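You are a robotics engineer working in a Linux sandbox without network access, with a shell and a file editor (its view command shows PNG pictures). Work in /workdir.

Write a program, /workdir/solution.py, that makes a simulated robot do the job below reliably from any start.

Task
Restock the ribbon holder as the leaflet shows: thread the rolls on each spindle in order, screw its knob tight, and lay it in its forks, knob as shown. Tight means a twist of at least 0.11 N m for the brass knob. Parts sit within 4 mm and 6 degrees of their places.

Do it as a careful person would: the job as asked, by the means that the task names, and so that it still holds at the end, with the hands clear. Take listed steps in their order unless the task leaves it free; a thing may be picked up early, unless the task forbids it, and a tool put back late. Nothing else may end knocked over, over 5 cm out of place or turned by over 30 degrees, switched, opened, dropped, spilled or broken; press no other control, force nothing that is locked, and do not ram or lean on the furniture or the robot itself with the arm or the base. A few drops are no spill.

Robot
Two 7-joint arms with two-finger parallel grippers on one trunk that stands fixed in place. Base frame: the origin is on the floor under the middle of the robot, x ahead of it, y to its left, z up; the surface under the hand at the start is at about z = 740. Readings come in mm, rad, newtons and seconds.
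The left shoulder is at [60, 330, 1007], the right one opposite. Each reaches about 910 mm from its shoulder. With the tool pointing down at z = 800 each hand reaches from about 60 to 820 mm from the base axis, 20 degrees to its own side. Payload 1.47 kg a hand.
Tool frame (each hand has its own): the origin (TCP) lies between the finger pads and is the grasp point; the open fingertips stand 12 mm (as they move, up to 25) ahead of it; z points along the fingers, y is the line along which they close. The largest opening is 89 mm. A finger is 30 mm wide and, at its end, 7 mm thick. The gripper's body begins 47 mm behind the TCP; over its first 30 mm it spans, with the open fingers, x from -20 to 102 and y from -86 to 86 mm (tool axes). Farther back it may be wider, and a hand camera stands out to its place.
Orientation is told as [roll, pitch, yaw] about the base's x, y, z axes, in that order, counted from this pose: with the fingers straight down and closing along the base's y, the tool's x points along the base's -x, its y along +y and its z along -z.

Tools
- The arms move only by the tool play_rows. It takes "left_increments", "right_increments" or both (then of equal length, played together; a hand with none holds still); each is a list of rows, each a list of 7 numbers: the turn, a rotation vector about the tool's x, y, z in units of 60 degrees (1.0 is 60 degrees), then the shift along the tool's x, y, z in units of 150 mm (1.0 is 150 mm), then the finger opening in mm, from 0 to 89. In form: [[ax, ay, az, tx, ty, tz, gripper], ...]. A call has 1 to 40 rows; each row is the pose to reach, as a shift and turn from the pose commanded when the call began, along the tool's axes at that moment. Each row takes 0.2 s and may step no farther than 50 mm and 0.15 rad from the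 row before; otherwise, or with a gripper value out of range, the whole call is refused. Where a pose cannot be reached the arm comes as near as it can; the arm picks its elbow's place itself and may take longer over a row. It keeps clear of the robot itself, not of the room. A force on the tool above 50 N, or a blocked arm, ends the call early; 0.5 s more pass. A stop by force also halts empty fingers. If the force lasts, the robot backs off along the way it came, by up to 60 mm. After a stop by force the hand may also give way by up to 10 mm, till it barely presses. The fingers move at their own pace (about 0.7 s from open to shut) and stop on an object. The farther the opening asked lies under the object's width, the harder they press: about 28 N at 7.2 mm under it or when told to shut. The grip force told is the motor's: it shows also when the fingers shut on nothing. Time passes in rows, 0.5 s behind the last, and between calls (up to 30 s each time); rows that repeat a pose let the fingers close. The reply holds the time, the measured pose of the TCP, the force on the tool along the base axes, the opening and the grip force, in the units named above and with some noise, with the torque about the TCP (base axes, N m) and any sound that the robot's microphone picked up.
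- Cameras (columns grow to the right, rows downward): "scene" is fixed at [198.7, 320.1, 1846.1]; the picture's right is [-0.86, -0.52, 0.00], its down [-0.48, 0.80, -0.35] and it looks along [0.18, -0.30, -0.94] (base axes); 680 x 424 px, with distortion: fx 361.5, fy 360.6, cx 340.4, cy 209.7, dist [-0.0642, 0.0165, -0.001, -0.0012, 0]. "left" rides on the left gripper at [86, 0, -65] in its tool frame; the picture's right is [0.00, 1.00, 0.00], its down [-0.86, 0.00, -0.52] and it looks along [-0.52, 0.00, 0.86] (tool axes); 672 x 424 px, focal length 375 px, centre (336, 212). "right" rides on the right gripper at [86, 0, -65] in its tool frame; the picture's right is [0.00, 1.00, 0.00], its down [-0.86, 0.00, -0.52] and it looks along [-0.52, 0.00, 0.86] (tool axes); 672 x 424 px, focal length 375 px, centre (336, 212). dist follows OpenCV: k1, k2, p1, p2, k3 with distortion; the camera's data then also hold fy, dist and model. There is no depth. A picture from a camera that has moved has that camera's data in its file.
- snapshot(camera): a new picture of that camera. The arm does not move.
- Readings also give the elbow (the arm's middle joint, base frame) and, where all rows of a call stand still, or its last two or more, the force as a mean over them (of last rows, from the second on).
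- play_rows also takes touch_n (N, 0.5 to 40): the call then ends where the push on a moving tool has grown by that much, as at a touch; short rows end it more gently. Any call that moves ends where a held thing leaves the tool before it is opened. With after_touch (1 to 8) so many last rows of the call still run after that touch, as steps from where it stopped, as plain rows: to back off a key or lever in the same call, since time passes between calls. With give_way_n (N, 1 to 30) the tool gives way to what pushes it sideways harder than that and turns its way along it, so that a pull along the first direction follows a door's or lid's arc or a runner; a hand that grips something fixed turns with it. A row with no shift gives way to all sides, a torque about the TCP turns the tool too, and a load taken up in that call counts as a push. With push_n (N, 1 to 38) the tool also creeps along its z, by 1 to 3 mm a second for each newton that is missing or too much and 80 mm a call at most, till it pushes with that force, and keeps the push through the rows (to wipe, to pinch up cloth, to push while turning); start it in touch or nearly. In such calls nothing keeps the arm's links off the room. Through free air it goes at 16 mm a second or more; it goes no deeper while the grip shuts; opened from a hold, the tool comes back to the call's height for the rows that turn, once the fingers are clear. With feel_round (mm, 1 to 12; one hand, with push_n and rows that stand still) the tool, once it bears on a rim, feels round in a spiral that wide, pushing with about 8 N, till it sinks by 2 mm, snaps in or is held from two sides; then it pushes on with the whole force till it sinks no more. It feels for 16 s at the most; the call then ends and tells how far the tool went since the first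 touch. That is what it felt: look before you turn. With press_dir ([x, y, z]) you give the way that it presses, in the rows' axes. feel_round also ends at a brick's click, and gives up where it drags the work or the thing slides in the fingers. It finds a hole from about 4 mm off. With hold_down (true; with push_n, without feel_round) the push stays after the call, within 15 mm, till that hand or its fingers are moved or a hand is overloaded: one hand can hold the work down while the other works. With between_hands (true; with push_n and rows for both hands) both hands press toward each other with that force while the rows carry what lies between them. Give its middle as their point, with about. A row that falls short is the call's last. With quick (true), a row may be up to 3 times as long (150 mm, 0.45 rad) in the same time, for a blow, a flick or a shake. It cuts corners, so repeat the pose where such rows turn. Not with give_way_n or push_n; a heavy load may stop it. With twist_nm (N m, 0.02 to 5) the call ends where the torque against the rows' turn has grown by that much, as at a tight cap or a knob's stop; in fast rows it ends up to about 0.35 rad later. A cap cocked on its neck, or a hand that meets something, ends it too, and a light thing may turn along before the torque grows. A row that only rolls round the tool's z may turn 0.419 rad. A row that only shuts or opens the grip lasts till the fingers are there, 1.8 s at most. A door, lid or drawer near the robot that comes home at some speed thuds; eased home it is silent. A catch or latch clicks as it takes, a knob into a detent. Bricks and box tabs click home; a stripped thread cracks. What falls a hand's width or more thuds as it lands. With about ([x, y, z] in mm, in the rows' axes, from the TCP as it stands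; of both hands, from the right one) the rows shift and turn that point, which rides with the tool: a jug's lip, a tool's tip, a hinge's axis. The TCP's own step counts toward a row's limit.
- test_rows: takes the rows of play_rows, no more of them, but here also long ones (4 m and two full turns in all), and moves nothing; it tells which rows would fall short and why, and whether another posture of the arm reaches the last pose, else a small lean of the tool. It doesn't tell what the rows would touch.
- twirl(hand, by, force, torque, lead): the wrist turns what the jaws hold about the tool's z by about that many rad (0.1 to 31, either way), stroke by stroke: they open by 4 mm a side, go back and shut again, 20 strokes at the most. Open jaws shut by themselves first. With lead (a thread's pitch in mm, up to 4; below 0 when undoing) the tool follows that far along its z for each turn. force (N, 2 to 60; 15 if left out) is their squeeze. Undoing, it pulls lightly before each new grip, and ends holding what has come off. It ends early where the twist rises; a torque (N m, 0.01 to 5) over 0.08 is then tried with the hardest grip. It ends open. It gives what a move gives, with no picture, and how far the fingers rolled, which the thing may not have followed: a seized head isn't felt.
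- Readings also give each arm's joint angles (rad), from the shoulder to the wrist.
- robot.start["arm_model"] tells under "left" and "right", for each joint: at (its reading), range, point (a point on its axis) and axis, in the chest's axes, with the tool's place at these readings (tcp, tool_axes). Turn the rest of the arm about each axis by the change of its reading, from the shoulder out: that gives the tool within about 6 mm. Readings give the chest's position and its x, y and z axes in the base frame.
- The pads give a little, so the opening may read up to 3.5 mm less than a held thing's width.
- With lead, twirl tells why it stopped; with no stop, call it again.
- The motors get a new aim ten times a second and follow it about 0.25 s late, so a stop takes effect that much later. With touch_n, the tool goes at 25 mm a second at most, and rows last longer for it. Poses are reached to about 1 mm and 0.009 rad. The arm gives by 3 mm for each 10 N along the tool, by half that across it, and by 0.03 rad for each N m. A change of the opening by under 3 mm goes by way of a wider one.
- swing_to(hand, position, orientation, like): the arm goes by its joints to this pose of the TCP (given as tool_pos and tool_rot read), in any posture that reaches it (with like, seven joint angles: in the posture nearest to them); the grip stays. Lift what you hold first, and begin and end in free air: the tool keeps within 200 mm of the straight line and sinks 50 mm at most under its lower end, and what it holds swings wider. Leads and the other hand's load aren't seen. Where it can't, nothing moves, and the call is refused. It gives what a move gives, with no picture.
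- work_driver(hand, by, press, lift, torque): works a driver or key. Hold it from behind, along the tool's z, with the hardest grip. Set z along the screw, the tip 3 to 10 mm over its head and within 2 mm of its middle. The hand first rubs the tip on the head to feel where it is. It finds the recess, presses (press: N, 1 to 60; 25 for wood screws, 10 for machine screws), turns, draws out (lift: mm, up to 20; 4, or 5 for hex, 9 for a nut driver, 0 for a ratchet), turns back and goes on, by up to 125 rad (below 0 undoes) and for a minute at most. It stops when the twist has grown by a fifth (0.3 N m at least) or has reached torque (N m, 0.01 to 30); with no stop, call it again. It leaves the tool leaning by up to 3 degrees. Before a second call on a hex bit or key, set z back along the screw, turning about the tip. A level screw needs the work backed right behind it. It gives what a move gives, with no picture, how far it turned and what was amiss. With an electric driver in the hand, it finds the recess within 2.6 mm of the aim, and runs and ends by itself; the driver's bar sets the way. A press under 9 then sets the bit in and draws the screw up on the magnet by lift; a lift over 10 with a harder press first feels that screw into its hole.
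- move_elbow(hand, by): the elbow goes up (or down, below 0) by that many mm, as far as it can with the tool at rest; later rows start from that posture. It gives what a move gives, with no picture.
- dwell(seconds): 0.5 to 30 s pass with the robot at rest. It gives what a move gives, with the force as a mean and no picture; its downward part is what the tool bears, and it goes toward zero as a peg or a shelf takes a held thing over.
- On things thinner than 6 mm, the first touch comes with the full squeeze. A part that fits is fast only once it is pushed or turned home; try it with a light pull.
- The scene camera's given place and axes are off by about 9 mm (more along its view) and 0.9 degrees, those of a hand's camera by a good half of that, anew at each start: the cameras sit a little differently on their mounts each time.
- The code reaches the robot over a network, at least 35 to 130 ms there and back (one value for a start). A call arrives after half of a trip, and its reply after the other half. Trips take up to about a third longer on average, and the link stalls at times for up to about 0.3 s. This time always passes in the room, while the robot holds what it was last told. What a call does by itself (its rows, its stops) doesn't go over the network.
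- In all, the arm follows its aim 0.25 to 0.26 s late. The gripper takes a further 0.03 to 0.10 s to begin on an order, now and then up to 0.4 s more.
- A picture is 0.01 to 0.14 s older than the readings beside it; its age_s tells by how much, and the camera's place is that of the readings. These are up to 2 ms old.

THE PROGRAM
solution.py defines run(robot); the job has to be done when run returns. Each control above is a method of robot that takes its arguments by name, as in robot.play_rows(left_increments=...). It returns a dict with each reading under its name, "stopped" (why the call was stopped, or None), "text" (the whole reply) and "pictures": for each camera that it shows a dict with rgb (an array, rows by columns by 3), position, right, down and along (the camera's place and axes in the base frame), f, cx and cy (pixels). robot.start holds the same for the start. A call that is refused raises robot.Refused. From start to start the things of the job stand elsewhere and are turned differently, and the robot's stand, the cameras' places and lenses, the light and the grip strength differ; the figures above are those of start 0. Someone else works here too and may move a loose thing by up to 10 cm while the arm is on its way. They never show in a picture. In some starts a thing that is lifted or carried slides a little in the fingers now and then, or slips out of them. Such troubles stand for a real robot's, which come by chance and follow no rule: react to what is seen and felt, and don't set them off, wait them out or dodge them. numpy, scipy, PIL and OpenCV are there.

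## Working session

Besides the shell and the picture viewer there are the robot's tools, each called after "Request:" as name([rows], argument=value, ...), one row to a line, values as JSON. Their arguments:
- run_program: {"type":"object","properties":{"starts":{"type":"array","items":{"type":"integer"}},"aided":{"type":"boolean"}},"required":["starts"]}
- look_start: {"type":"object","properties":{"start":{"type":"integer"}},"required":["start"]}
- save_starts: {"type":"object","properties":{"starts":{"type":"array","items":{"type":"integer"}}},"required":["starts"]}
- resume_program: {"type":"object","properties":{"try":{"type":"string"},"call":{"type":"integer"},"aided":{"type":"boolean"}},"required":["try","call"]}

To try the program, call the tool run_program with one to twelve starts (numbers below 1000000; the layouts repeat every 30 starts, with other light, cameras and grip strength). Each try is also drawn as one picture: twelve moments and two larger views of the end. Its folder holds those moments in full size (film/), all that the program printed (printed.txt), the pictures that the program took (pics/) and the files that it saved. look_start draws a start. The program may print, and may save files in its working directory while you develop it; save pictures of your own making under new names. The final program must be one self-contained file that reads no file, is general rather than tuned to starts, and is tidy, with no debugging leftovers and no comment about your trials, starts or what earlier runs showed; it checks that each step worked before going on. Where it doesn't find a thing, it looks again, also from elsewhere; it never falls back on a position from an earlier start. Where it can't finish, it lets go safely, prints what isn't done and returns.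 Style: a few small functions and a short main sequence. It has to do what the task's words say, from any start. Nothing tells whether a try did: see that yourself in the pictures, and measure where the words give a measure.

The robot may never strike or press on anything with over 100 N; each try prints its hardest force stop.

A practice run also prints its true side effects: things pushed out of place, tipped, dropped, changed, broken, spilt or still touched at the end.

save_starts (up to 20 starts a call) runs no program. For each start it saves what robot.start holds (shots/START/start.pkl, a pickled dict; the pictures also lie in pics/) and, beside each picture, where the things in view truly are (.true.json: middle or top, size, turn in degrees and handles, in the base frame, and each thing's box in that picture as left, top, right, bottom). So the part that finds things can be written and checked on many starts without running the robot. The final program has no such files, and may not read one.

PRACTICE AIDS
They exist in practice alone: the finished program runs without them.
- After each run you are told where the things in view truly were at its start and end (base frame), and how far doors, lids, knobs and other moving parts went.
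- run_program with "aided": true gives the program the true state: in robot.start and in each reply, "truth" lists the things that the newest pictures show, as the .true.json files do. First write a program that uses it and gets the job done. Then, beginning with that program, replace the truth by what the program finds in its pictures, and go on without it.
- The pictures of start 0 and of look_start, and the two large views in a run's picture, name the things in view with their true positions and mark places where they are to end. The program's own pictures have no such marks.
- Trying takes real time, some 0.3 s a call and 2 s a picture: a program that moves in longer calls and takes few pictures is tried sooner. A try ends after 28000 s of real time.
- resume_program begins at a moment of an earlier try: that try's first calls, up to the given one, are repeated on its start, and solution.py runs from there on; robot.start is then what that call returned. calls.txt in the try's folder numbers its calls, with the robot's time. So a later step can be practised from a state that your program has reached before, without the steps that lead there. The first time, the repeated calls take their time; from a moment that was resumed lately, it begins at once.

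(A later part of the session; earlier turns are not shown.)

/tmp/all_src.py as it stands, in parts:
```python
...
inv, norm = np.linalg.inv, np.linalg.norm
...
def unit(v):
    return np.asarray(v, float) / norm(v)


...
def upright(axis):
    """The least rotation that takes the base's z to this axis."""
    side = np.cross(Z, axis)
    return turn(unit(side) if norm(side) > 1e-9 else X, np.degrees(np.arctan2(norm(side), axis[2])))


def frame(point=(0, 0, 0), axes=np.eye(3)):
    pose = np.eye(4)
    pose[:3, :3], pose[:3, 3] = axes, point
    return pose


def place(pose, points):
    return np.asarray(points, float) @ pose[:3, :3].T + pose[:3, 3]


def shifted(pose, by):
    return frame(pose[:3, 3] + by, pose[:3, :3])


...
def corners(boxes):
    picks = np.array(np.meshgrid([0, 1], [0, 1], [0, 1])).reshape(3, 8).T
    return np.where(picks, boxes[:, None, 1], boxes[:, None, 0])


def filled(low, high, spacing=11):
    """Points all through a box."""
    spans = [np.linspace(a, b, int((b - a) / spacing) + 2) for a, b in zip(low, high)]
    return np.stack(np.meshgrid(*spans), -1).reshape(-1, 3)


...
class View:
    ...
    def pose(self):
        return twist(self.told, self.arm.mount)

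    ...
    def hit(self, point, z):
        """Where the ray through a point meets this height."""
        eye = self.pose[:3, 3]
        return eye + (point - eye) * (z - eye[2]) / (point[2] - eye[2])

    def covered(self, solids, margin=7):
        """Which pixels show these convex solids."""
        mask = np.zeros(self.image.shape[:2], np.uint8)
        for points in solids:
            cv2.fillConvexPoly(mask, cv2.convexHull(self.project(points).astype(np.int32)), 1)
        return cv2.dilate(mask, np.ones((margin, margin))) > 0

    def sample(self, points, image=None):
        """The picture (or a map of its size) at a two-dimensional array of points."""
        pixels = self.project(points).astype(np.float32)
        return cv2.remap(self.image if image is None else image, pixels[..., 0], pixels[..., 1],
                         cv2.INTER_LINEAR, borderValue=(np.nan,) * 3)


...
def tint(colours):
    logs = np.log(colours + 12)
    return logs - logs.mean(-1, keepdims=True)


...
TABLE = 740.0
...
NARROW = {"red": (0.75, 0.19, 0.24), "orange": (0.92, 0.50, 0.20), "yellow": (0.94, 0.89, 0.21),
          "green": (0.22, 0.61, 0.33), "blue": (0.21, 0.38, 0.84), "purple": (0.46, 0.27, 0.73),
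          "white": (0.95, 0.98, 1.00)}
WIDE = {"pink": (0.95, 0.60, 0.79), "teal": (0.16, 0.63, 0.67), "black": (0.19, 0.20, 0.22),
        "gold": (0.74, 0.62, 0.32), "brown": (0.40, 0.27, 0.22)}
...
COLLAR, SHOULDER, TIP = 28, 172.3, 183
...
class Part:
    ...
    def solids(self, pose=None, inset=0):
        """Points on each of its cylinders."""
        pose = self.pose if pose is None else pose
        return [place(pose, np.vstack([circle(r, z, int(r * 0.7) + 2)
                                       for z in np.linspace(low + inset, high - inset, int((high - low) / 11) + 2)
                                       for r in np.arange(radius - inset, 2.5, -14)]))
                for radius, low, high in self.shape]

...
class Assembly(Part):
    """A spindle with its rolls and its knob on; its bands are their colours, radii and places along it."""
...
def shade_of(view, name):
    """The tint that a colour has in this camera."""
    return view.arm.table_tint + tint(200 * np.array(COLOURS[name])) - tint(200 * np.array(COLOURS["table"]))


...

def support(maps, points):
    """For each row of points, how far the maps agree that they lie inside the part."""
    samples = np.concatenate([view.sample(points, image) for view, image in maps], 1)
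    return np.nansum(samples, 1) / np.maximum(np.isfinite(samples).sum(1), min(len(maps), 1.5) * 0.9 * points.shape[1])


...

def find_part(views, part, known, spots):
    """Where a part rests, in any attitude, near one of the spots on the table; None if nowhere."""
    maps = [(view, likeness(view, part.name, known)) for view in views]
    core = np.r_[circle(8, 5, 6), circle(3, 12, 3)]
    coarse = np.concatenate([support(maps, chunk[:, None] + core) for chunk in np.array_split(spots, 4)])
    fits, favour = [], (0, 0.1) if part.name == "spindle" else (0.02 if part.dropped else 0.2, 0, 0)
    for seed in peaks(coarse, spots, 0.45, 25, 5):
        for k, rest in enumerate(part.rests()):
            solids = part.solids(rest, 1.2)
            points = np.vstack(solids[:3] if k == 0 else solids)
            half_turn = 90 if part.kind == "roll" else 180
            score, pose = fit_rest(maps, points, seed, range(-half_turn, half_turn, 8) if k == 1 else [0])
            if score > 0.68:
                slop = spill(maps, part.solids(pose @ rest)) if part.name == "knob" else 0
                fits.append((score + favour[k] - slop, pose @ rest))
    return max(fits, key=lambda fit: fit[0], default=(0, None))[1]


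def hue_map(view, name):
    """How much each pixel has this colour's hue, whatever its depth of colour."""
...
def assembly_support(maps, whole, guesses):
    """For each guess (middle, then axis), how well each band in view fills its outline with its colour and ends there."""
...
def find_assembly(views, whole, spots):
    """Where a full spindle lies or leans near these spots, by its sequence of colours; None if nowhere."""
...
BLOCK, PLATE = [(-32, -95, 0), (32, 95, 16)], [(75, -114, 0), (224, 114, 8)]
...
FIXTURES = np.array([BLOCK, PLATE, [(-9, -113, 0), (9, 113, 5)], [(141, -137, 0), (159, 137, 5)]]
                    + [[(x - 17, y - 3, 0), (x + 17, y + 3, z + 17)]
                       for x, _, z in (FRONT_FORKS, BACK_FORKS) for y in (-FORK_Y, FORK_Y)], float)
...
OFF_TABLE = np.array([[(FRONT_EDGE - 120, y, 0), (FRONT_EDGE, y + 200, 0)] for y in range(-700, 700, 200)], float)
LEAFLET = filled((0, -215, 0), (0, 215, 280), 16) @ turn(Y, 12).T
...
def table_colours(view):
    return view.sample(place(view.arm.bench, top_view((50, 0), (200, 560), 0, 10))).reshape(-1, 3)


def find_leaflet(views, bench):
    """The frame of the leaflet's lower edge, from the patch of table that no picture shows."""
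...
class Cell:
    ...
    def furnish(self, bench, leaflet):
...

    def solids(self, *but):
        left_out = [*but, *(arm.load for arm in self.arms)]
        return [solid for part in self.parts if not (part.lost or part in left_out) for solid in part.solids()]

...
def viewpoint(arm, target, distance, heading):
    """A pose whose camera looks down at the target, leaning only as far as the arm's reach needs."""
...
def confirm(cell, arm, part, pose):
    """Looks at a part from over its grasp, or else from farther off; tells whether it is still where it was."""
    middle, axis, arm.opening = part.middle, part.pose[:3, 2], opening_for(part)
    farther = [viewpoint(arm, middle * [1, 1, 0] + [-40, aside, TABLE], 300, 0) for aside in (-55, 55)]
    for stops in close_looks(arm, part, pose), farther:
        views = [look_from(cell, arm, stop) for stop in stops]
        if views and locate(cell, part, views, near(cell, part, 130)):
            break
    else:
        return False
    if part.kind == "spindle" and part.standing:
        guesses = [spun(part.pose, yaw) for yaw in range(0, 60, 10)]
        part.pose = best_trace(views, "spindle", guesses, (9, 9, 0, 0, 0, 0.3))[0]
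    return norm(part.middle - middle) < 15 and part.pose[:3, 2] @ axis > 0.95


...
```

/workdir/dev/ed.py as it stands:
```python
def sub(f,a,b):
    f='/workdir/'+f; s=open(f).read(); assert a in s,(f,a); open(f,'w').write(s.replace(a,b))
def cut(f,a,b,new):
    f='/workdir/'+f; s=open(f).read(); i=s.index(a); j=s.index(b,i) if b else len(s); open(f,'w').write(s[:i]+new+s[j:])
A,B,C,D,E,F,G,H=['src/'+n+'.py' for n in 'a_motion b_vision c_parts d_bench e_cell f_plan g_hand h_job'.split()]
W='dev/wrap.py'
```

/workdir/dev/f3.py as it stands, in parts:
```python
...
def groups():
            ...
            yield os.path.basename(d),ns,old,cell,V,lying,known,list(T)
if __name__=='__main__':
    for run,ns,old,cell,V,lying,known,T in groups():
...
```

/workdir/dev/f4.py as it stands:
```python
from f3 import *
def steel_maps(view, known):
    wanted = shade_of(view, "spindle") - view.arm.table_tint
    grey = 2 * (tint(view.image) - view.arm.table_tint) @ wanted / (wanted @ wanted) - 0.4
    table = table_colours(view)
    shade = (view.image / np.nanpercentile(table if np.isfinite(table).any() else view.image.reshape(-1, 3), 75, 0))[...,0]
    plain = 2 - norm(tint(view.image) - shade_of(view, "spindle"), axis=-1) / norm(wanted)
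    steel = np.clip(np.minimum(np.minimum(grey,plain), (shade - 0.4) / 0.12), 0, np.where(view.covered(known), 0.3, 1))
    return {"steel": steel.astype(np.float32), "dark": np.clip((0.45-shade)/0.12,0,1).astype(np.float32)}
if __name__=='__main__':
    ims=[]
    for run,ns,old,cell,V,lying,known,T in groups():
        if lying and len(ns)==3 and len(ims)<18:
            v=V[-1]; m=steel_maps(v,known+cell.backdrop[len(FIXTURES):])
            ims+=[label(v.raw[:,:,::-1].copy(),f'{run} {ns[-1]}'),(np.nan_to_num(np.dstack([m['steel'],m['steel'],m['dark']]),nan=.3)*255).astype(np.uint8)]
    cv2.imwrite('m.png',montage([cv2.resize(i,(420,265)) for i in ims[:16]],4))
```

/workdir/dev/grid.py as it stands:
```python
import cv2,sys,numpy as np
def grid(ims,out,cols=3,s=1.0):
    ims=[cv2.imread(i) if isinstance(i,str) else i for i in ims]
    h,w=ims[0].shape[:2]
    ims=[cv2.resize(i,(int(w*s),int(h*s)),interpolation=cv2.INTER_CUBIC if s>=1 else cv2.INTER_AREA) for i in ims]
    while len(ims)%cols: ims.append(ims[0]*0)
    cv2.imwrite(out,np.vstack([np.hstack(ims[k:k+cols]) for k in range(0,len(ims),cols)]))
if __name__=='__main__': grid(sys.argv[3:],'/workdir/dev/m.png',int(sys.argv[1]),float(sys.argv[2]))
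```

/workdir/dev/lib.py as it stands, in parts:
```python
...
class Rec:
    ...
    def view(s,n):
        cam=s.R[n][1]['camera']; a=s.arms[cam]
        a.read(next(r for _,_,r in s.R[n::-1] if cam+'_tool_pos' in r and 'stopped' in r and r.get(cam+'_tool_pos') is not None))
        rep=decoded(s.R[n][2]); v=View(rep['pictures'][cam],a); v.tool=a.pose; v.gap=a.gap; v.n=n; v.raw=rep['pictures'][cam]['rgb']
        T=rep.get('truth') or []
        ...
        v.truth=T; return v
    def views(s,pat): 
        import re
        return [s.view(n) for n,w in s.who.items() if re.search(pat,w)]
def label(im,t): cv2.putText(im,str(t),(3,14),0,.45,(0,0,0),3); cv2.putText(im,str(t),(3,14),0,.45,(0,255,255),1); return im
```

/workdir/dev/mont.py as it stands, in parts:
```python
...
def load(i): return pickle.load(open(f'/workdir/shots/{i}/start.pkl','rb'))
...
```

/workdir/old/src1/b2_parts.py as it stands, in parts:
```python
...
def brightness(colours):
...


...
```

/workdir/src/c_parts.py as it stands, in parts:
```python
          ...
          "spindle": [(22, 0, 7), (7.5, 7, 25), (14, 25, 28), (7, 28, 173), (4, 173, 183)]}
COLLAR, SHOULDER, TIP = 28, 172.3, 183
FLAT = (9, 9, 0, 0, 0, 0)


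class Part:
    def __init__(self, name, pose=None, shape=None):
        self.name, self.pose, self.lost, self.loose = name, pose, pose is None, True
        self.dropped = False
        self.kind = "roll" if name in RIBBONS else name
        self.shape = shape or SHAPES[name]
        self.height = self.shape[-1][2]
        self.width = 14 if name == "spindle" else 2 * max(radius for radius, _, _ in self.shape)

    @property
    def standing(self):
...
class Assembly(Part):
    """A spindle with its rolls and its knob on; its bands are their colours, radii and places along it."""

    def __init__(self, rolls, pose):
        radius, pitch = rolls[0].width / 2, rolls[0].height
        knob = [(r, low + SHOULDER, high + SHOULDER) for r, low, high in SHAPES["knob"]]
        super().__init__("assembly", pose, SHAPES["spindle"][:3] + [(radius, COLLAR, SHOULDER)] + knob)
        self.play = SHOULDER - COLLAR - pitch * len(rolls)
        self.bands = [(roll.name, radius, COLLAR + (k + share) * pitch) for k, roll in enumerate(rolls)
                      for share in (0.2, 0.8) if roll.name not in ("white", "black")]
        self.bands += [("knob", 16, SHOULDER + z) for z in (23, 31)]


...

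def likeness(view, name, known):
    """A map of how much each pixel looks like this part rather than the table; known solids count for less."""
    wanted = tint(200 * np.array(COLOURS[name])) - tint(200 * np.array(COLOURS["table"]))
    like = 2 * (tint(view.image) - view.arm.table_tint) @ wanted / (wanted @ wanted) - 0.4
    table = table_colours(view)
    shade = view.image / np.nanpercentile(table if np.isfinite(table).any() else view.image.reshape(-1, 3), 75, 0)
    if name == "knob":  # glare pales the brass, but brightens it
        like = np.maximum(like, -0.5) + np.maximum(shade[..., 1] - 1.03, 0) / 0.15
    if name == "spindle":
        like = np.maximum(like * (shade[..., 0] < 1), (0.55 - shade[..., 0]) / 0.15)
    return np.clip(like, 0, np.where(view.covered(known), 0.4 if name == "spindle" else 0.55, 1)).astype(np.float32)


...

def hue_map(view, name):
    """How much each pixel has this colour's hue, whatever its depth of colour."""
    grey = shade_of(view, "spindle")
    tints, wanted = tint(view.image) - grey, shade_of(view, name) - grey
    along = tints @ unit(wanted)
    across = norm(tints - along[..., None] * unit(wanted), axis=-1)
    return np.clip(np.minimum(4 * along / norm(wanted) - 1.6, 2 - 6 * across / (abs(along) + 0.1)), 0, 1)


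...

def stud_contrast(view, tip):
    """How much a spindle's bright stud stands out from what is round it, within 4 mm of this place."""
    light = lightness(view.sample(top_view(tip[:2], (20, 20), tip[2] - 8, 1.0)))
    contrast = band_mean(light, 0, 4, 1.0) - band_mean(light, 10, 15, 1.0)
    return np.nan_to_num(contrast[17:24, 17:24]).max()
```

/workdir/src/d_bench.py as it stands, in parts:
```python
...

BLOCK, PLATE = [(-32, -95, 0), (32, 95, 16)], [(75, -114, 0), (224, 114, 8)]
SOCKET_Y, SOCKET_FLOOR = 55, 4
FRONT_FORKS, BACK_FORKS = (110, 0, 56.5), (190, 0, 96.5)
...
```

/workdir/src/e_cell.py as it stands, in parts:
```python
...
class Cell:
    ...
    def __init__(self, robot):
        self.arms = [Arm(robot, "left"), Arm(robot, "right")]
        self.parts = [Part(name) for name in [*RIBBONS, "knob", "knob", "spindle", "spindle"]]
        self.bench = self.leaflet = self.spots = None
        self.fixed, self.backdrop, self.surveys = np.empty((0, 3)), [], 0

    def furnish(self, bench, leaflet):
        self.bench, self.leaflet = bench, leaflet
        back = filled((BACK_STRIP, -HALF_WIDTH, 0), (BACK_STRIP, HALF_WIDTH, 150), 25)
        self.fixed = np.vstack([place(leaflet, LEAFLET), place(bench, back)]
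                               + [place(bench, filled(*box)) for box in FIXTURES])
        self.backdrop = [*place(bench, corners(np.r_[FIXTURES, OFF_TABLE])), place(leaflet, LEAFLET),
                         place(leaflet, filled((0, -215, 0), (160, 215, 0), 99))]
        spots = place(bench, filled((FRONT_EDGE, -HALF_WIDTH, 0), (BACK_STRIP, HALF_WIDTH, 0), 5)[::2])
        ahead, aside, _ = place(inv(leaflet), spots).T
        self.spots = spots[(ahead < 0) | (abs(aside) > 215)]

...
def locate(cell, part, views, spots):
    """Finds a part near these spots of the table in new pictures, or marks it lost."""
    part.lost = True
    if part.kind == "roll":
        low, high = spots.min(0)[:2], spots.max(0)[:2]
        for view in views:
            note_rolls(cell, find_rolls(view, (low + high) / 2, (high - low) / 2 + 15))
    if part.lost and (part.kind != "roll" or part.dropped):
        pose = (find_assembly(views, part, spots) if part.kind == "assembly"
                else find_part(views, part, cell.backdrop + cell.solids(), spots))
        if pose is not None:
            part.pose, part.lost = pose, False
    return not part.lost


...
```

View /workdir/dev/m.png

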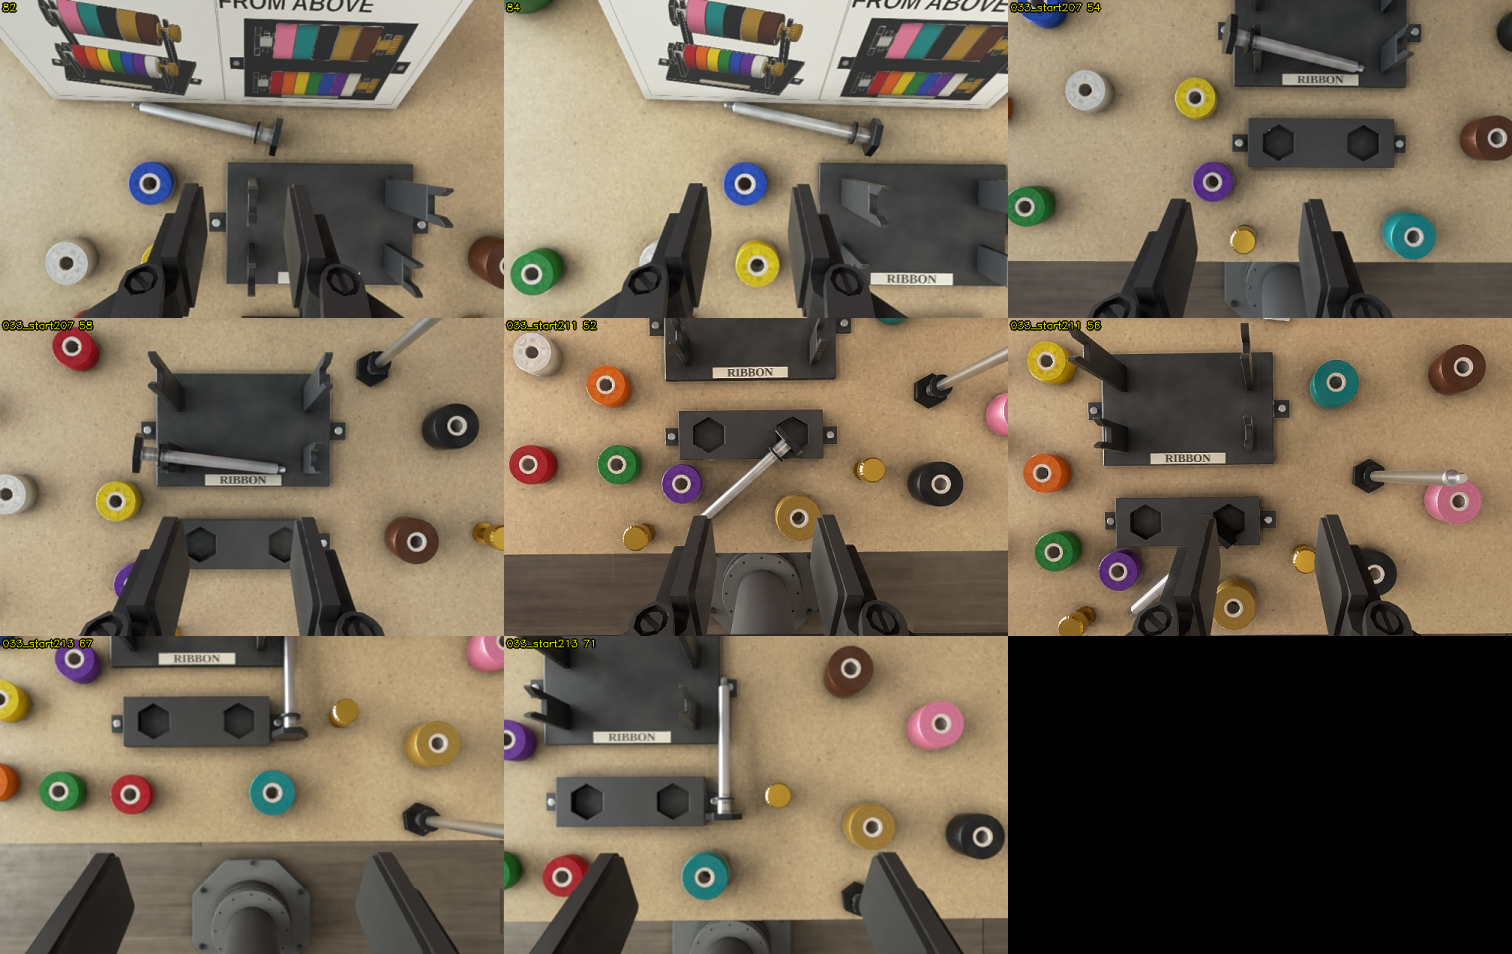

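```bash
cd /workdir/dev; sed -i "s/    cv2.imwrite('m.png',montage.*/    montage(ims[:16],'m.png',4,0.6)/" f4.py; python3 f4.py
```

```text
(no output)
```

View /workdir/dev/m.png

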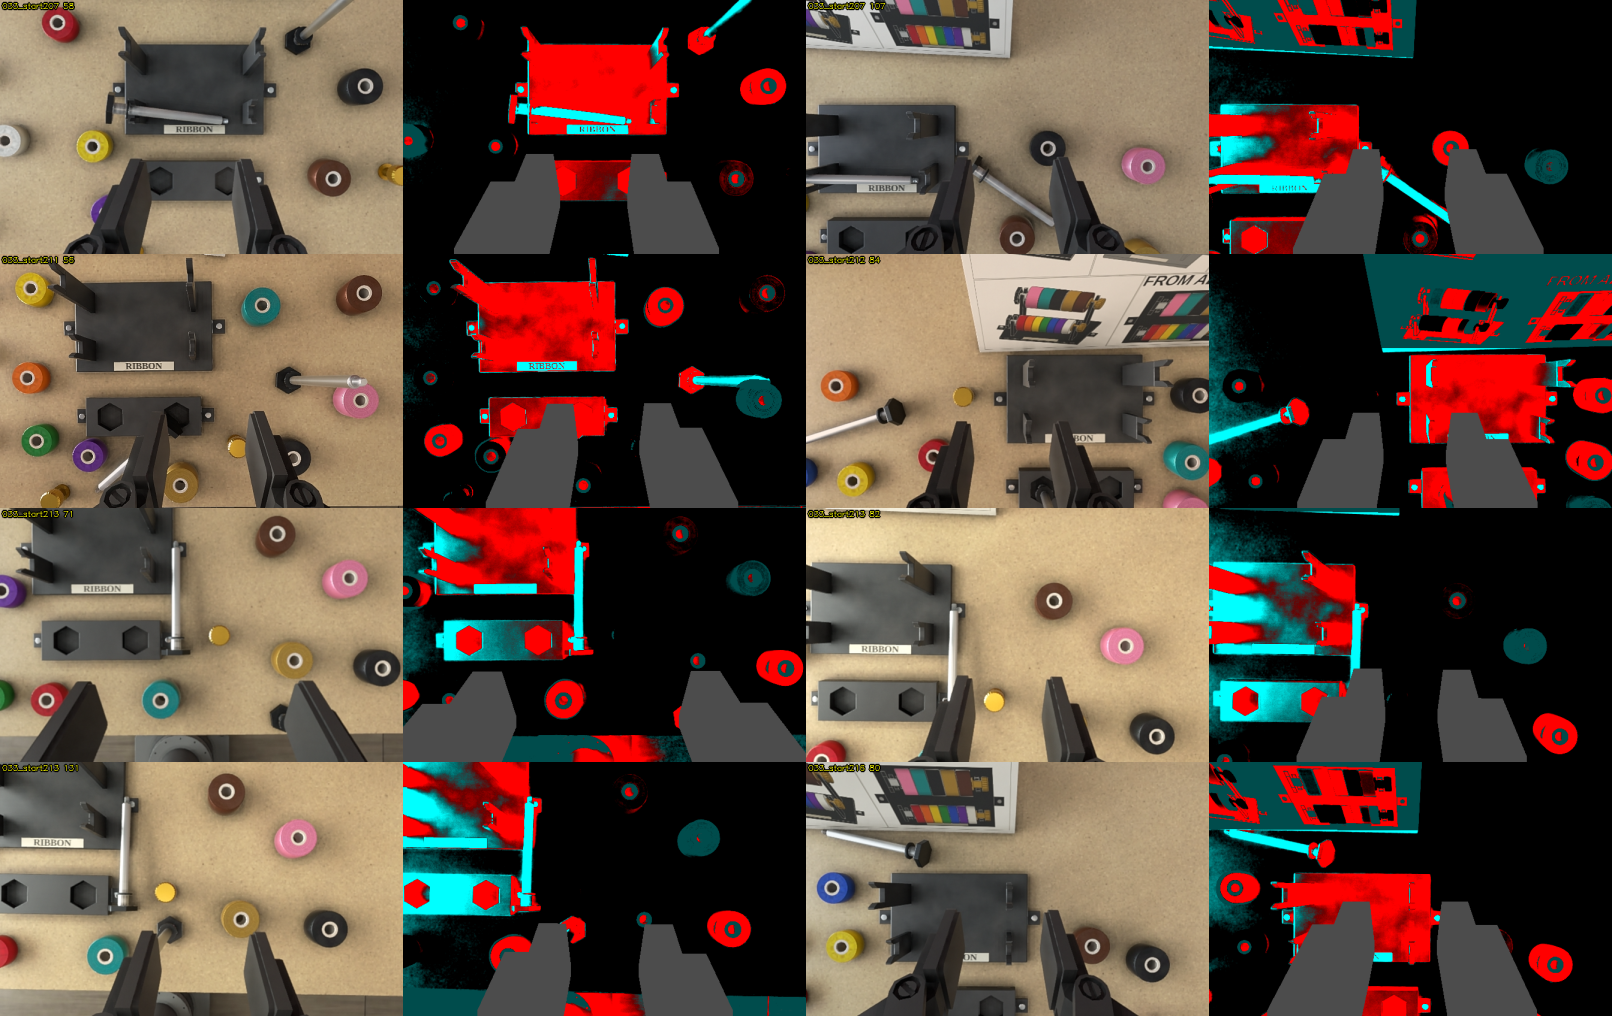

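```bash
cd /workdir/dev; cat > f4.py <<'E'
from f3 import *
def steel_maps(view, known):
    wanted = shade_of(view, "spindle") - view.arm.table_tint
    table = table_colours(view)
    shade = (view.image / np.nanpercentile(table if np.isfinite(table).any() else view.image.reshape(-1, 3), 75, 0))[...,0]
    grey = np.clip(1.8 - 2 * norm(tint(view.image) - shade_of(view, "spindle"), axis=-1) / norm(wanted),0,1)
    sheen = np.nan_to_num(grey*shade).astype(np.float32)
    ridge = cv2.morphologyEx(sheen, cv2.MORPH_TOPHAT, cv2.getStructuringElement(cv2.MORPH_ELLIPSE,(31,31)))
    steel = np.clip(ridge/0.2-0.4+0*shade, 0, np.where(view.covered(known,15), 0.3, 1))
    return {"steel": steel.astype(np.float32), "dark": np.clip((0.5-shade)/0.12,0,1).astype(np.float32)}
sp=Part('spindle'); sp.bands=[("steel",7,z) for z in (13,20,*range(33,173,17))]+[("steel",4,179),("dark",20,3.5),("dark",13,26.5)]
def search(maps,whole,spots):
    random = np.random.default_rng(0)
    guesses = np.c_[random.choice(spots, 30000) + random.uniform(10, 70, (30000, 1)) * Z,
                    random.normal(size=(30000, 3)) * [1, 1, 0.15]]
    for spread in np.geomspace(14, 0.5, 20):
        guesses[:, 3:] /= norm(guesses[:, 3:], axis=1, keepdims=True)
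        scores = assembly_support(maps, whole, guesses)
        best = guesses[np.argsort(-scores)[:60]]
        guesses = np.repeat(best, 40, 0) + spread * random.normal(size=(2400, 6)) * np.repeat([1, 0.015], 3)
        if FLIP: guesses[::4,3:]*=-1
    middle, axis = np.split(best.mean(0), 2)
    return scores.max(),middle,axis
FLIP=1
if __name__=='__main__':
    ims=[]
    for run,ns,old,cell,V,lying,known,T in groups():
        t0=time.time()
        lab=place(cell.bench,filled((78,-48,8),(98,48,8),99))
        maps=[(v,steel_maps(v,known+cell.backdrop[len(FIXTURES):]+[lab])) for v in V]
        c=np.mean([v.hit(v.pose[:3,3]+v.pose[:3,2],740) for v in V],0)
        spots=cell.spots if len(ns)>3 else cell.spots[norm((cell.spots-c)[:,:2],axis=1)<(250 if len(ns)==3 else 130)]
        s,m,a=search(maps,sp,spots)
        e=min([(norm(m-t['centre']),m-t['centre'],np.degrees(np.arccos(a[2]))-t['tilt']) for t in lying],key=lambda x:x[0],default=(0,m,0))
        print(run,ns[0],len(ns),old,len(lying),'%.2f'%s,e[1],'%.0f'%e[2],a,'%.1fs'%(time.time()-t0),flush=True)
        if lying and len(ns)==3 and len(ims)<18:
            v,m=maps[-1]
            ims+=[label(v.raw[:,:,::-1].copy(),f'{run} {ns[-1]}'),(np.nan_to_num(np.dstack([m['steel'],m['steel'],m['dark']]),nan=.3)*255).astype(np.uint8)]
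    montage(ims[:16],'m.png',4,0.6)
E
OMP_NUM_THREADS=1 python3 f4.py
```

```text
033_start207 37 2 True 0 0.65 [468.2  78.1 722.4] 0 [-0.1 -0.  -0.1] 2.1s
033_start207 54 3 False 1 0.64 [ 1.4 -1.4  0.2] 0 [-0.1 -0.9 -0.3] 2.9s
033_start207 60 12 False 1 0.97 [ 1.2 -1.   0.2] -0 [-0.1 -0.9 -0.3] 10.8s
033_start207 85 2 True 1 0.71 [  53.  -169.1  -21.7] 37 [-0.3 -0.1 -0.8] 1.8s
033_start207 103 3 True 2 0.76 [-0.1 -0.6  1.2] 0 [-0.6 -0.8 -0.1] 2.6s
033_start207 111 2 True 2 0.92 [ 1.  -1.1 -0.4] -0 [-0.6 -0.8 -0.1] 1.6s
033_start207 123 2 True 1 0.71 [-101.9   29.8   12.9] 33 [ 0.3  0.5 -0.8] 1.3s
033_start211 35 2 True 0 0.68 [444.9 -55.7 756.2] 0 [-0.3  0.2 -0.9] 1.6s
033_start211 52 3 False 1 0.60 [  90.7 -102.9  -40.6] 68 [-0.1 -0.2 -1. ] 2.2s
033_start211 58 12 False 1 1.10 [ 0.1 -0.4  1.2] -0 [-0.7  0.7 -0.2] 11.2s
033_start211 83 2 True 1 0.59 [ 121.3 -263.5   29.5] -89 [0.1 0.1 1. ] 1.8s
033_start212 37 2 True 0 0.51 [417.4 172.7 760.7] 0 [-0.3 -0.2 -0.9] 1.9s
033_start212 63 2 True 0 0.63 [561.  258.5 794.4] 0 [-0.5 -0.3 -0.6] 1.9s
033_start212 80 3 True 1 0.72 [ 1.5 -2.7 -3.1] 5 [-0.3  0.9 -0.2] 2.8s
033_start212 86 2 True 1 0.89 [-0.8  1.2  2.4] -2 [-0.3  1.  -0.1] 1.8s
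033_start212 101 2 True 0 0.54 [412.5  46.8 766.4] 0 [-0.3 -0.1 -0.9] 1.7s
033_start213 36 2 True 0 0.58 [787.9  -9.4 756.1] 0 [ 0.   0.  -0.3] 1.9s
033_start213 49 2 True 0 0.55 [ 452.2 -128.2  718.2] 0 [-0.2  0.2 -1. ] 1.8s
033_start213 67 3 True 1 0.73 [-0.8  0.1 -0.5] -0 [ 1.  0. -0.] 2.7s
033_start213 74 2 False 1 0.76 [ 0.2 -0.1  1. ] -0 [ 1. -0. -0.] 1.7s
033_start213 78 3 False 1 0.61 [0.4 0.  1.7] 1 [ 1.  -0.  -0.1] 2.1s
033_start213 85 12 False 1 1.24 [ 0.2  0.1 -0.3] -1 [ 1.  0. -0.] 10.4s
033_start213 110 2 True 1 0.53 [-208.7 -185.5  -22.1] 70 [-0.2 -0.2 -1. ] 1.8s
033_start213 127 3 True 1 0.71 [-0.1 -0.5  1.9] 0 [ 1.  -0.  -0.1] 2.5s
033_start213 133 2 True 1 0.58 [-140.4  -76.   -33.2] 67 [-0.3 -0.2 -0.9] 1.8s
033_start216 37 2 True 0 0.72 [396.6 131.2 767.6] 0 [ 0.  -0.1  0.2] 1.8s
033_start216 59 2 True 0 0.58 [644. 171. 827.] 0 [-0.3  0.1 -0.6] 1.9s
033_start216 76 3 True 1 0.81 [ 0.6 -1.1 -0.2] -0 [ 0.2  1.  -0.1] 2.7s
033_start216 82 2 True 1 0.90 [ 0.3 -0.7 -2.1] 0 [ 0.2  1.  -0.1] 1.7s
033_start216 100 2 True 0 0.58 [410.  167.2 701.5] 0 [0.  0.1 0.2] 1.5s
033_start218 34 2 True 0 0.60 [ 400.8 -218.3  737.4] 0 [-0.3 -0.1 -0.9] 1.9s
033_start218 52 3 False 0 0.55 [492.8  49.1 744.4] 0 [-0.2  0.2 -1. ] 2.5s
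033_start218 59 12 False 0 0.66 [490.8 -83.8 788.6] 0 [-0.1  0.3  0.8] 10.3s
033_start218 84 2 True 0 0.57 [ 432.6 -430.6  764.1] 0 [-0.3 -0.2 -0.9] 1.8s
033_start218 101 3 False 0 0.51 [545.1 -79.6 722.3] 0 [-0.   0.5 -0.9] 2.7s
033_start218 108 12 False 0 0.67 [491.1 -86.4 781.5] 0 [-0.1  0.3  0.9] 9.6s
033_start219 35 2 True 0 0.50 [453.7 238.  755. ] 0 [-0.3 -0.2 -0.9] 1.9s
033_start219 58 2 True 0 0.59 [ 589.  -259.   669.1] 0 [-0.2  0.1 -1. ] 1.8s
033_start219 77 3 True 0 0.54 [498.   53.8 733.5] 0 [-0.1  0.4 -0.9] 2.2s
033_start219 85 2 True 0 0.71 [512.7  27.8 778.2] 0 [ 0.5 -0.5  0.7] 1.4s
033_start226 38 2 True 0 0.61 [ 387.4 -230.   702.5] 0 [-0.5 -0.  -0.8] 1.5s
033_start226 57 3 True 0 0.49 [445.7   3.4 758.6] 0 [-0.3  0.2 -0.9] 2.5s
033_start226 63 2 True 0 0.71 [ 374.4 -247.   718.7] 0 [-0.5 -0.  -0.8] 1.5s
033_start226 88 2 True 0 0.56 [ 400.  -243.7  760.8] 0 [-0.3 -0.  -0.9] 1.8s
032_start207 37 2 True 0 0.69 [493.   92.1 754.8] 0 [0.1 0.1 0.2] 1.5s
032_start207 53 3 True 1 0.83 [ 1.9 -1.   1.8] -0 [ 0.6 -0.8 -0.1] 2.7s
032_start207 63 3 True 1 0.72 [ 2.3 -1.   0. ] -1 [ 0.6 -0.8 -0.1] 2.1s
032_start207 73 3 True 1 0.75 [ 2.  -0.5  1. ] -1 [ 0.6 -0.8 -0.1] 2.0s
032_start207 83 3 True 1 0.77 [ 2.3 -0.8  0.8] -1 [ 0.6 -0.8 -0.1] 1.9s
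```

```bash
cd /workdir/dev; cat > e.py <<'E'
from ed import *
sub(C,'''        self.width = 14 if name == "spindle" else 2 * max(radius for radius, _, _ in self.shape)
''','''        self.width = 14 if name == "spindle" else 2 * max(radius for radius, _, _ in self.shape)
        self.bands = SPINDLE_BANDS if name == "spindle" else []
''')
sub(C,'''COLLAR, SHOULDER, TIP = 28, 172.3, 183
''','''COLLAR, SHOULDER, TIP = 28, 172.3, 183
# Bands along a long part: their look, radius and place.
SPINDLE_BANDS = ([("dark", 20, 3.5), ("dark", 13, 26.5), ("steel", 4, 179)]
                 + [("steel", 7, z) for z in (13, 20, *range(33, 173, 17))])
''')
sub(C,'''"""A spindle with its rolls and its knob on; its bands are their colours, radii and places along it."""''','''"""A spindle with its rolls and its knob on."""''')
sub(C,'''def likeness(view, name, known):''','''def shades(view):
    """The picture in shares of the table's brightness."""
    table = table_colours(view)
    return view.image / np.nanpercentile(table if np.isfinite(table).any() else view.image.reshape(-1, 3), 75, 0)


def likeness(view, name, known):''')
sub(C,'''    table = table_colours(view)
    shade = view.image / np.nanpercentile(table if np.isfinite(table).any() else view.image.reshape(-1, 3), 75, 0)
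    if name == "knob":''','''    shade = shades(view)
    if name == "knob":''')
cut(C,'def hue_map(view, name):','def stud_contrast','''def band_map(view, name, known):
    """How much each pixel looks like such a band: dark, a narrow grey sheen outside the known solids, or a hue."""
    grey = shade_of(view, "spindle")
    tints = tint(view.image) - grey
    if name == "dark":
        return np.clip((0.5 - shades(view)[..., 0]) / 0.12, 0, 1)
    if name == "steel":
        sheen = shades(view)[..., 0] * np.clip(1.8 - 2 * norm(tints, axis=-1) / norm(grey - view.arm.table_tint), 0, 1)
        disc = cv2.getStructuringElement(cv2.MORPH_ELLIPSE, (31, 31))
        ridges = np.where(np.isnan(sheen), np.nan, cv2.morphologyEx(np.nan_to_num(sheen), cv2.MORPH_TOPHAT, disc))
        return np.clip(ridges / 0.2 - 0.4, 0, np.where(view.covered(known, 15), 0.3, 1))
    wanted = shade_of(view, name) - grey
    along = tints @ unit(wanted)
    across = norm(tints - along[..., None] * unit(wanted), axis=-1)
    return np.clip(np.minimum(4 * along / norm(wanted) - 1.6, 2 - 6 * across / (abs(along) + 0.1)), 0, 1)


def band_support(maps, part, guesses):
    """For each guess (middle, then axis), how well each band in view fills its outline and ends there."""
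    middles, axes, scores = guesses[:, :3], guesses[:, 3:], []
    for view, images in maps:
        side = np.cross(axes, view.pose[:3, 3] - middles)
        side /= norm(side, axis=1, keepdims=True)
        front = np.cross(side, axes)
        ring = np.stack([a * side + np.sqrt(max(1 - a * a, 0)) * front for a in (-1.15, 1.15, -0.9, 0.9, -0.4, 0.4)], 1)
        for name, radius, z in part.bands:
            samples = view.sample((middles + (z - part.height / 2) * axes)[:, None] + radius * ring, images[name])
            scores.append(np.nan_to_num(samples - 0.3) @ [-0.2, -0.2, 0.25, 0.25, 0.25, 0.25])
    return np.sum(scores, 0) / (len(part.bands) * min(len(maps), 3)) + 0.18


def find_long_part(views, part, known, spots):
    """Where a spindle, bare or full, lies or leans near these spots, by its bands; None if nowhere."""
    names = {name for name, _, _ in part.bands}
    maps = [(view, {name: band_map(view, name, known).astype(np.float32) for name in names}) for view in views]
    random = np.random.default_rng(0)
    guesses = np.c_[random.choice(spots, 30000) + (part.width / 2 + random.uniform(0, 70, (30000, 1))) * Z,
                    random.normal(size=(30000, 3)) * [1, 1, 0.15]]
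    for spread in np.geomspace(14, 0.5, 20):
        guesses[:, 3:] /= norm(guesses[:, 3:], axis=1, keepdims=True)
        lowest = guesses[:, 2] - abs(guesses[:, 5]) * part.height / 2
        scores = band_support(maps, part, guesses) * (lowest > TABLE - 5) * (abs(guesses[:, 5]) < 0.7)
        best = guesses[np.argsort(-scores)[:60]]
        guesses = np.repeat(best, 40, 0) + spread * random.normal(size=(2400, 6)) * np.repeat([1, 0.015], 3)
        guesses[::8, 3:] *= -1
    middle, axis = np.split(best[best[:, 3:] @ best[0, 3:] > 0.99].mean(0), 2)
    return frame(middle - part.height / 2 * axis, upright(unit(axis))) if scores.max() > 0.45 else None


''')
cut(E,'''        pose = (find_assembly(views''','''        if pose is not None:
            part.pose, part.lost = pose, False''','''        known = cell.backdrop + cell.solids()
        pose = None if part.kind == "assembly" else find_part(views, part, known + cell.fixtures, spots)
        if part.bands and (pose is None or pose[2, 2] < 0.9) and (part.dropped or part.kind == "assembly"):
            leaning = find_long_part(views, part, known, spots)
            pose = pose if leaning is None else leaning
''')
sub(E,"self.fixed, self.backdrop, self.surveys = np.empty((0, 3)), [], 0","self.fixed, self.fixtures, self.backdrop, self.surveys = np.empty((0, 3)), [], [], 0")
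sub(E,"""        self.backdrop = [*place(bench, corners(np.r_[FIXTURES, OFF_TABLE])), place(leaflet, LEAFLET),
""","""        self.fixtures = list(place(bench, corners(FIXTURES)))
        self.backdrop = [*place(bench, corners(np.r_[OFF_TABLE, [LABEL]])), place(leaflet, LEAFLET),
""")
sub(D,"BLOCK, PLATE = [(-32, -95, 0), (32, 95, 16)], [(75, -114, 0), (224, 114, 8)]","BLOCK, PLATE = [(-32, -95, 0), (32, 95, 16)], [(75, -114, 0), (224, 114, 8)]\nLABEL = [(80, -44, 8), (90, 44, 8)]")
E
python3 e.py; cat > f5.py <<'E'
from f3 import *
import f3,lib
from multiprocessing import Pool
GS=list(groups())
def one(k):
    run,ns,old,cell,V,lying,known,T=GS[k]; t0=time.time()
    for t in T:
        if 'spindle' in t['name'] and t['tilt']<5:
            p=Part('spindle'); p.pose=frame(np.array(t['centre'])-p.height/2*Z); known+=p.solids()
    c=np.mean([v.hit(v.pose[:3,3]+v.pose[:3,2],740) for v in V],0)
    spots=cell.spots if len(ns)>3 else cell.spots[norm((cell.spots-c)[:,:2],axis=1)<(250 if len(ns)==3 else 130)]
    S=[]; f=lib.band_support
    def spy(*a): o=f(*a); S.append(o.max()); return o
    lib.band_support=spy
    P=find_long_part(V,Part('spindle'),known+cell.backdrop,spots); lib.band_support=f
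    if P is None: return f'{run} {ns[0]} {len(ns)} {len(lying)} {S[-1]:.2f} None'
    m,a=place(P,91.5*Z),P[:3,2]
    e=min([(norm(m-t['centre']),m-t['centre'],np.degrees(np.arccos(a[2]))-t['tilt']) for t in lying],key=lambda x:x[0],default=(0,place(inv(cell.bench),m),0))
    return f'{run} {ns[0]} {len(ns)} {len(lying)} {S[-1]:.2f} {e[1]} {e[2]:.0f} {a}'
if __name__=='__main__':
    print(*Pool(2).map(one,range(len(GS)),1),sep='\n')
E
OMP_NUM_THREADS=1 python3 f5.py
```

```text
033_start207 37 2 0 0.60 [25.6 84.4 76.5] 0 [0.6 0.5 0.6]
033_start207 54 3 1 0.77 [ 1.5 -1.1  0.7] 1 [-0.1 -0.9 -0.3]
033_start207 60 12 1 1.20 [ 1.2 -0.7  0.3] -0 [-0.1 -0.9 -0.3]
033_start207 85 2 1 0.57 [ -77.3 -121.5   32.3] 22 [-0.7  0.2 -0.7]
033_start207 103 3 2 0.77 [-0.1 -0.6  1. ] 0 [-0.6 -0.8 -0.1]
033_start207 111 2 2 0.92 [ 1.  -1.1 -0.1] -0 [-0.6 -0.8 -0.1]
033_start207 123 2 1 0.58 [-150.7  105.2   41.7] 25 [-0.   0.7 -0.7]
033_start211 35 2 0 0.53 [ -8.5 -87.2  61.6] 0 [ 0.3 -0.7  0.7]
033_start211 52 3 1 0.58 [ 94.1 -13.1  -4.2] -8 [ 0.  1. -0.]
033_start211 58 12 1 1.10 [ 0.1 -0.4  1.3] -0 [-0.7  0.7 -0.2]
033_start211 83 2 1 0.46 [  80.4 -119.5   40.4] 35 [-0.5  0.5 -0.7]
033_start212 37 2 0 0.47 None
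033_start212 63 2 0 0.59 [ 52.7 141.6  61.3] 0 [-0.6 -0.4 -0.7]
033_start212 80 3 1 0.72 [ 0.1 -0.2  0.7] 0 [-0.3  1.  -0.1]
033_start212 86 2 1 0.89 [-0.8  1.3  2.5] -1 [-0.3  1.  -0.1]
033_start212 101 2 0 0.23 None
033_start213 36 2 0 0.40 None
033_start213 49 2 0 0.49 [-56.1 -55.3  75.3] 0 [ 0.   0.7 -0.7]
033_start213 67 3 1 0.73 [-0.8  0.1 -0.5] -1 [ 1.  0. -0.]
033_start213 74 2 1 0.76 [ 0.1 -0.   0.9] -0 [ 1. -0. -0.]
033_start213 78 3 1 0.61 [ 0.4 -0.   1.1] 0 [ 1.  -0.  -0.1]
033_start213 85 12 1 1.24 [ 0.2  0.1 -0.3] -1 [ 1.  0. -0.]
033_start213 110 2 1 0.22 None
033_start213 127 3 1 0.71 [-0.3 -0.5  1.9] 0 [ 1.  -0.  -0.1]
033_start213 133 2 1 0.46 [-266.    47.2   83. ] -38 [ 0.7 -0.4  0.6]
033_start216 37 2 0 0.43 None
033_start216 59 2 0 0.38 None
033_start216 76 3 1 0.81 [ 0.6 -1.2 -0.2] -0 [ 0.2  1.  -0.1]
033_start216 82 2 1 0.90 [ 0.1 -0.5 -0.1] 1 [ 0.2  1.  -0.1]
033_start216 100 2 0 0.40 None
033_start218 34 2 0 0.33 None
033_start218 52 3 0 0.44 None
033_start218 59 12 0 0.62 [25.2  4.4 15.4] 0 [0. 1. 0.]
033_start218 84 2 0 0.27 None
033_start218 101 3 0 0.43 None
033_start218 108 12 0 0.60 [25.2  8.3 13.9] 0 [ 0.  1. -0.]
033_start219 35 2 0 0.31 None
033_start219 58 2 0 0.57 [  60.5 -136.6   76.1] 0 [-0.2  0.8 -0.6]
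033_start219 77 3 0 0.45 None
033_start219 85 2 0 0.66 [  26.8 -117.    59.2] 0 [-0.6  0.5 -0.7]
033_start226 38 2 0 0.64 [  20.4 -133.7   67.1] 0 [-0.3  0.6 -0.7]
033_start226 57 3 0 0.34 None
033_start226 63 2 0 0.55 [   7.6 -106.2   57. ] 0 [-0.5  0.6 -0.7]
033_start226 88 2 0 0.24 None
032_start207 37 2 0 0.61 [ 8.8 95.5 59.9] 0 [-0.6 -0.4 -0.6]
032_start207 53 3 1 0.84 [ 2.  -1.1  1.6] -0 [ 0.6 -0.8 -0.1]
032_start207 63 3 1 0.72 [ 2.2 -1.   0.1] -1 [ 0.6 -0.8 -0.1]
032_start207 73 3 1 0.75 [ 2.  -0.5  1.1] -1 [ 0.6 -0.8 -0.1]
032_start207 83 3 1 0.77 [ 2.3 -0.8  0.9] -1 [ 0.6 -0.8 -0.1]
```

```bash
cd /workdir/dev; cat > e.py <<'E'
from ed import *
cut(C,'''        disc = cv2.getStr''','''    wanted = shade_of(view, name) - grey''','''        narrow, wide = (cv2.morphologyEx(np.nan_to_num(sheen), cv2.MORPH_OPEN, np.ones((n, n))) for n in (5, 27))
        ridges = np.where(np.isnan(sheen), np.nan, narrow - wide)
        return np.clip(ridges / 0.2 - 0.4, 0, np.where(view.covered(known, 15), 0.3, 1))
''')
E
python3 e.py; OMP_NUM_THREADS=1 python3 f5.py | awk '$3>2 || $4>0'
```

```text
033_start207 54 3 1 0.76 [ 1.6 -1.1  0.1] 0 [-0.1 -0.9 -0.3]
033_start207 60 12 1 1.18 [ 1.3 -0.6  0.1] -0 [-0.1 -0.9 -0.3]
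033_start207 85 2 1 0.57 [ -77.6 -119.8   32.1] -60 [ 0.7 -0.3  0.7]
033_start207 103 3 2 0.75 [ 0.1 -0.4  1.2] 1 [-0.6 -0.8 -0.1]
033_start207 111 2 2 0.93 [ 1.  -1.  -0.2] 0 [-0.6 -0.8 -0.1]
033_start207 123 2 1 0.39 None
033_start211 52 3 1 0.53 [ 93.7 -22.6  -7.8] -8 [-0. -1. -0.]
033_start211 58 12 1 1.11 [ 0.1 -0.5  1.2] -0 [-0.7  0.7 -0.2]
033_start211 83 2 1 0.45 None
033_start212 80 3 1 0.72 [-0.2  0.4  1.3] -1 [-0.3  1.  -0.1]
033_start212 86 2 1 0.88 [-0.7  1.3  1.5] -1 [-0.3  1.  -0.1]
033_start213 67 3 1 0.73 [-0.7  0.2 -0.5] -1 [ 1. -0. -0.]
033_start213 74 2 1 0.76 [0.3 0.  1. ] -0 [ 1. -0. -0.]
033_start213 78 3 1 0.61 [0.4 0.2 1.4] 0 [ 1.  -0.  -0.1]
033_start213 85 12 1 1.24 [-0.   0.1 -0.4] -1 [ 1.  0. -0.]
033_start213 110 2 1 0.21 None
033_start213 127 3 1 0.71 [-0.1 -0.4  1.8] -0 [ 1.  -0.  -0.1]
033_start213 133 2 1 0.27 None
033_start216 76 3 1 0.82 [ 0.4 -1.   0.5] -0 [ 0.2  1.  -0.1]
033_start216 82 2 1 0.91 [ 0.2 -0.5 -0.5] 0 [ 0.2  1.  -0.1]
033_start218 52 3 0 0.41 None
033_start218 59 12 0 0.64 [24.9  8.2 14.3] 0 [-0.  1. -0.]
033_start218 101 3 0 0.38 None
033_start218 108 12 0 0.62 [24.8  8.2 14.1] 0 [ 0.  1. -0.]
033_start219 77 3 0 0.42 None
033_start226 57 3 0 0.33 None
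032_start207 53 3 1 0.84 [ 1.9 -0.9  1.6] -0 [ 0.6 -0.8 -0.1]
032_start207 63 3 1 0.72 [ 2.2 -1.1  0.3] -1 [ 0.6 -0.8 -0.1]
032_start207 73 3 1 0.74 [ 1.9 -0.5  1.3] -0 [ 0.6 -0.8 -0.1]
032_start207 83 3 1 0.77 [ 2.2 -0.8  0.7] -1 [ 0.6 -0.8 -0.1]
```

```bash
cd /workdir/dev; cat > e.py <<'E'
from ed import *
sub(C,'''    return frame(middle - part.height / 2 * axis, upright(unit(axis))) if scores.max() > 0.45 else None''',
'''    found = scores.max() > (0.66 if part.name == "spindle" else 0.45)
    return frame(middle - part.height / 2 * axis, upright(unit(axis))) if found else None''')
cut(C,'def likeness(view, name, known):','def support(','''def likeness(view, name, known, fixtures):
    """A map of how much each pixel looks like this part rather than what it lies on; known solids count for less."""
    def rather_than(other):
        wanted = shade_of(view, name) - shade_of(view, other)
        return 2 * (tint(view.image) - shade_of(view, other)) @ wanted / (wanted @ wanted) - 0.4

    like, shade, unsure = rather_than("table"), shades(view), 0.4 if name == "spindle" else 0.55
    if name == "knob":  # glare pales the brass, but brightens it
        like = np.maximum(like, -0.5) + np.maximum(shade[..., 1] - 1.03, 0) / 0.15
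    if name == "spindle":
        like = np.maximum(like * (shade[..., 0] < 1), (0.55 - shade[..., 0]) / 0.15)
    on_grey = unsure if name in ("spindle", "white", "black") else np.clip(rather_than("spindle"), unsure, 1)
    most = np.select([view.covered(known), view.covered(fixtures)], [unsure, on_grey], 1)
    return np.clip(like, 0, most).astype(np.float32)


''')
sub(C,'def find_part(views, part, known, spots):','def find_part(views, part, known, fixtures, spots):')
sub(C,'likeness(view, part.name, known))','likeness(view, part.name, known, fixtures))')
sub(E,'known + cell.fixtures, spots)','known, cell.fixtures, spots)')
sub(E,'''            part.pose, part.lost = pose, False
    return not part.lost
''','''            part.pose, part.lost = pose, False
    if not part.lost and not part.bands:
        sunk = cell.floor(part.middle) - np.vstack(part.solids())[:, 2].min()
        part.pose = shifted(part.pose, max(sunk, 0) * Z)
    return not part.lost
''')
sub(E,'''    def solids(self, *but):''','''    def floor(self, point):
        """The height of what lies under a point: the block, the holder's plate or the table."""
        x, y, _ = place(inv(self.bench), point)
        return TABLE + sum(high[2] for low, high in (BLOCK, PLATE) if low[0] < x < high[0] and low[1] < y < high[1])

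    def solids(self, *but):''')
sub(G,'''    farther = [viewpoint(arm, middle * [1, 1, 0] + [-40, aside, TABLE], 300, 0) for aside in (-55, 55)]
''','''    across = unit(np.cross(axis, Z)) if part.bands and not part.standing else Y
    farther = [viewpoint(arm, middle * [1, 1, 0] + [-40, 0, TABLE] + aside * across, 300, 0) for aside in (-55, 55)]
''')
E
python3 e.py; cat > f6.py <<'E'
from lib import *
import lib,time,re
from multiprocessing import Pool
def one(d):
    out=[]; r=Rec(os.path.basename(d)); cell=r.cell; B=r.arms['left'].bench
    f=d+'/leaf.pkl'
    if not os.path.exists(f): pickle.dump(find_leaflet(r.views('survey')[1:11],B),open(f,'wb'))
    cell.furnish(B,pickle.load(open(f,'rb'))); cur=[]; k=0
    for l in r.log:
        if ' snapshot ' in l and ('seek' in l or 'lies_in' in l): cur.append(int(l.split()[0]))
        elif 'locate' in l and cur:
            if 'assembly' in l and 'True' in l:
                x=[float(t) for t in re.findall(r'-?\d+\.\d*',l)]; V=[r.view(n) for n in cur]
                res=[]
                for names in NARROW,WIDE:
                    w=Assembly([Part(n) for n in names],frame()); spots=cell.spots[norm((cell.spots-x[:3])[:,:2],axis=1)<(250 if len(cur)>2 else 120)]
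                    P=find_long_part(V,w,[],spots)
                    if P is not None: m=place(P,w.height/2*Z); res.append((norm(m-x[:3]),m-x[:3],P[:3,2]@x[3:]))
                e=min(res,key=lambda t:t[0],default=None)
                out.append(f'{os.path.basename(d)} {cur[0]} {len(cur)} '+(f'{e[1]} {e[2]:.2f}' if e else 'None'))
            cur=[]
    return '\n'.join(out)
print(*Pool(2).map(one,sorted(glob.glob('/workdir/runs/032_*')+glob.glob('/workdir/runs/030_*')),1),sep='\n')
E
OMP_NUM_THREADS=1 python3 f6.py
```

```text
030_start111 240 2 [-0.  -0.  -0.1] 1.00
030_start111 371 2 [ 0.1  0.  -0.3] 1.00
030_start117 231 2 [-0.   0.1 -0.2] 1.00
030_start117 351 2 [ 0.  -0.  -0.1] 1.00
030_start94 290 2 [-0.  -0.1 -0.2] 1.00
030_start94 416 3 [ 0.   0.1 -0.4] 1.05
030_start94 444 2 [-0.   0.1  0.4] 1.00
032_start115 253 3 [ 0.  -0.1  0. ] 1.00
032_start115 279 2 [-0.  -0.   0.1] 1.00
032_start202 234 3 [-0.  -0.1 -0.2] 1.00
032_start202 274 2 [ 0.1  0.  -0.2] 1.00
032_start202 395 3 [-0.1  0.1  0.3] 0.95
032_start205 236 3 [-0.   0.1 -0.1] 1.00
032_start205 273 2 [ 0.1 -0.  -0.2] 1.00
032_start205 410 3 [ 0.1  0.  -0. ] 1.07
032_start205 435 2 [-0.  -0.  -0.1] 1.00
032_start205 439 2 [-0.   0.   0.1] 1.00

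032_start210 272 3 [ 0.1 -0.   0.1] 1.00
032_start210 311 2 [-0.  -0.1 -0. ] 1.00
032_start210 430 3 [-0.   0.  -0.1] 1.00
032_start210 464 2 [ 0.  0. -0.] 1.00
032_start94 264 3 [-0.1  0.1  0.2] 1.00
```

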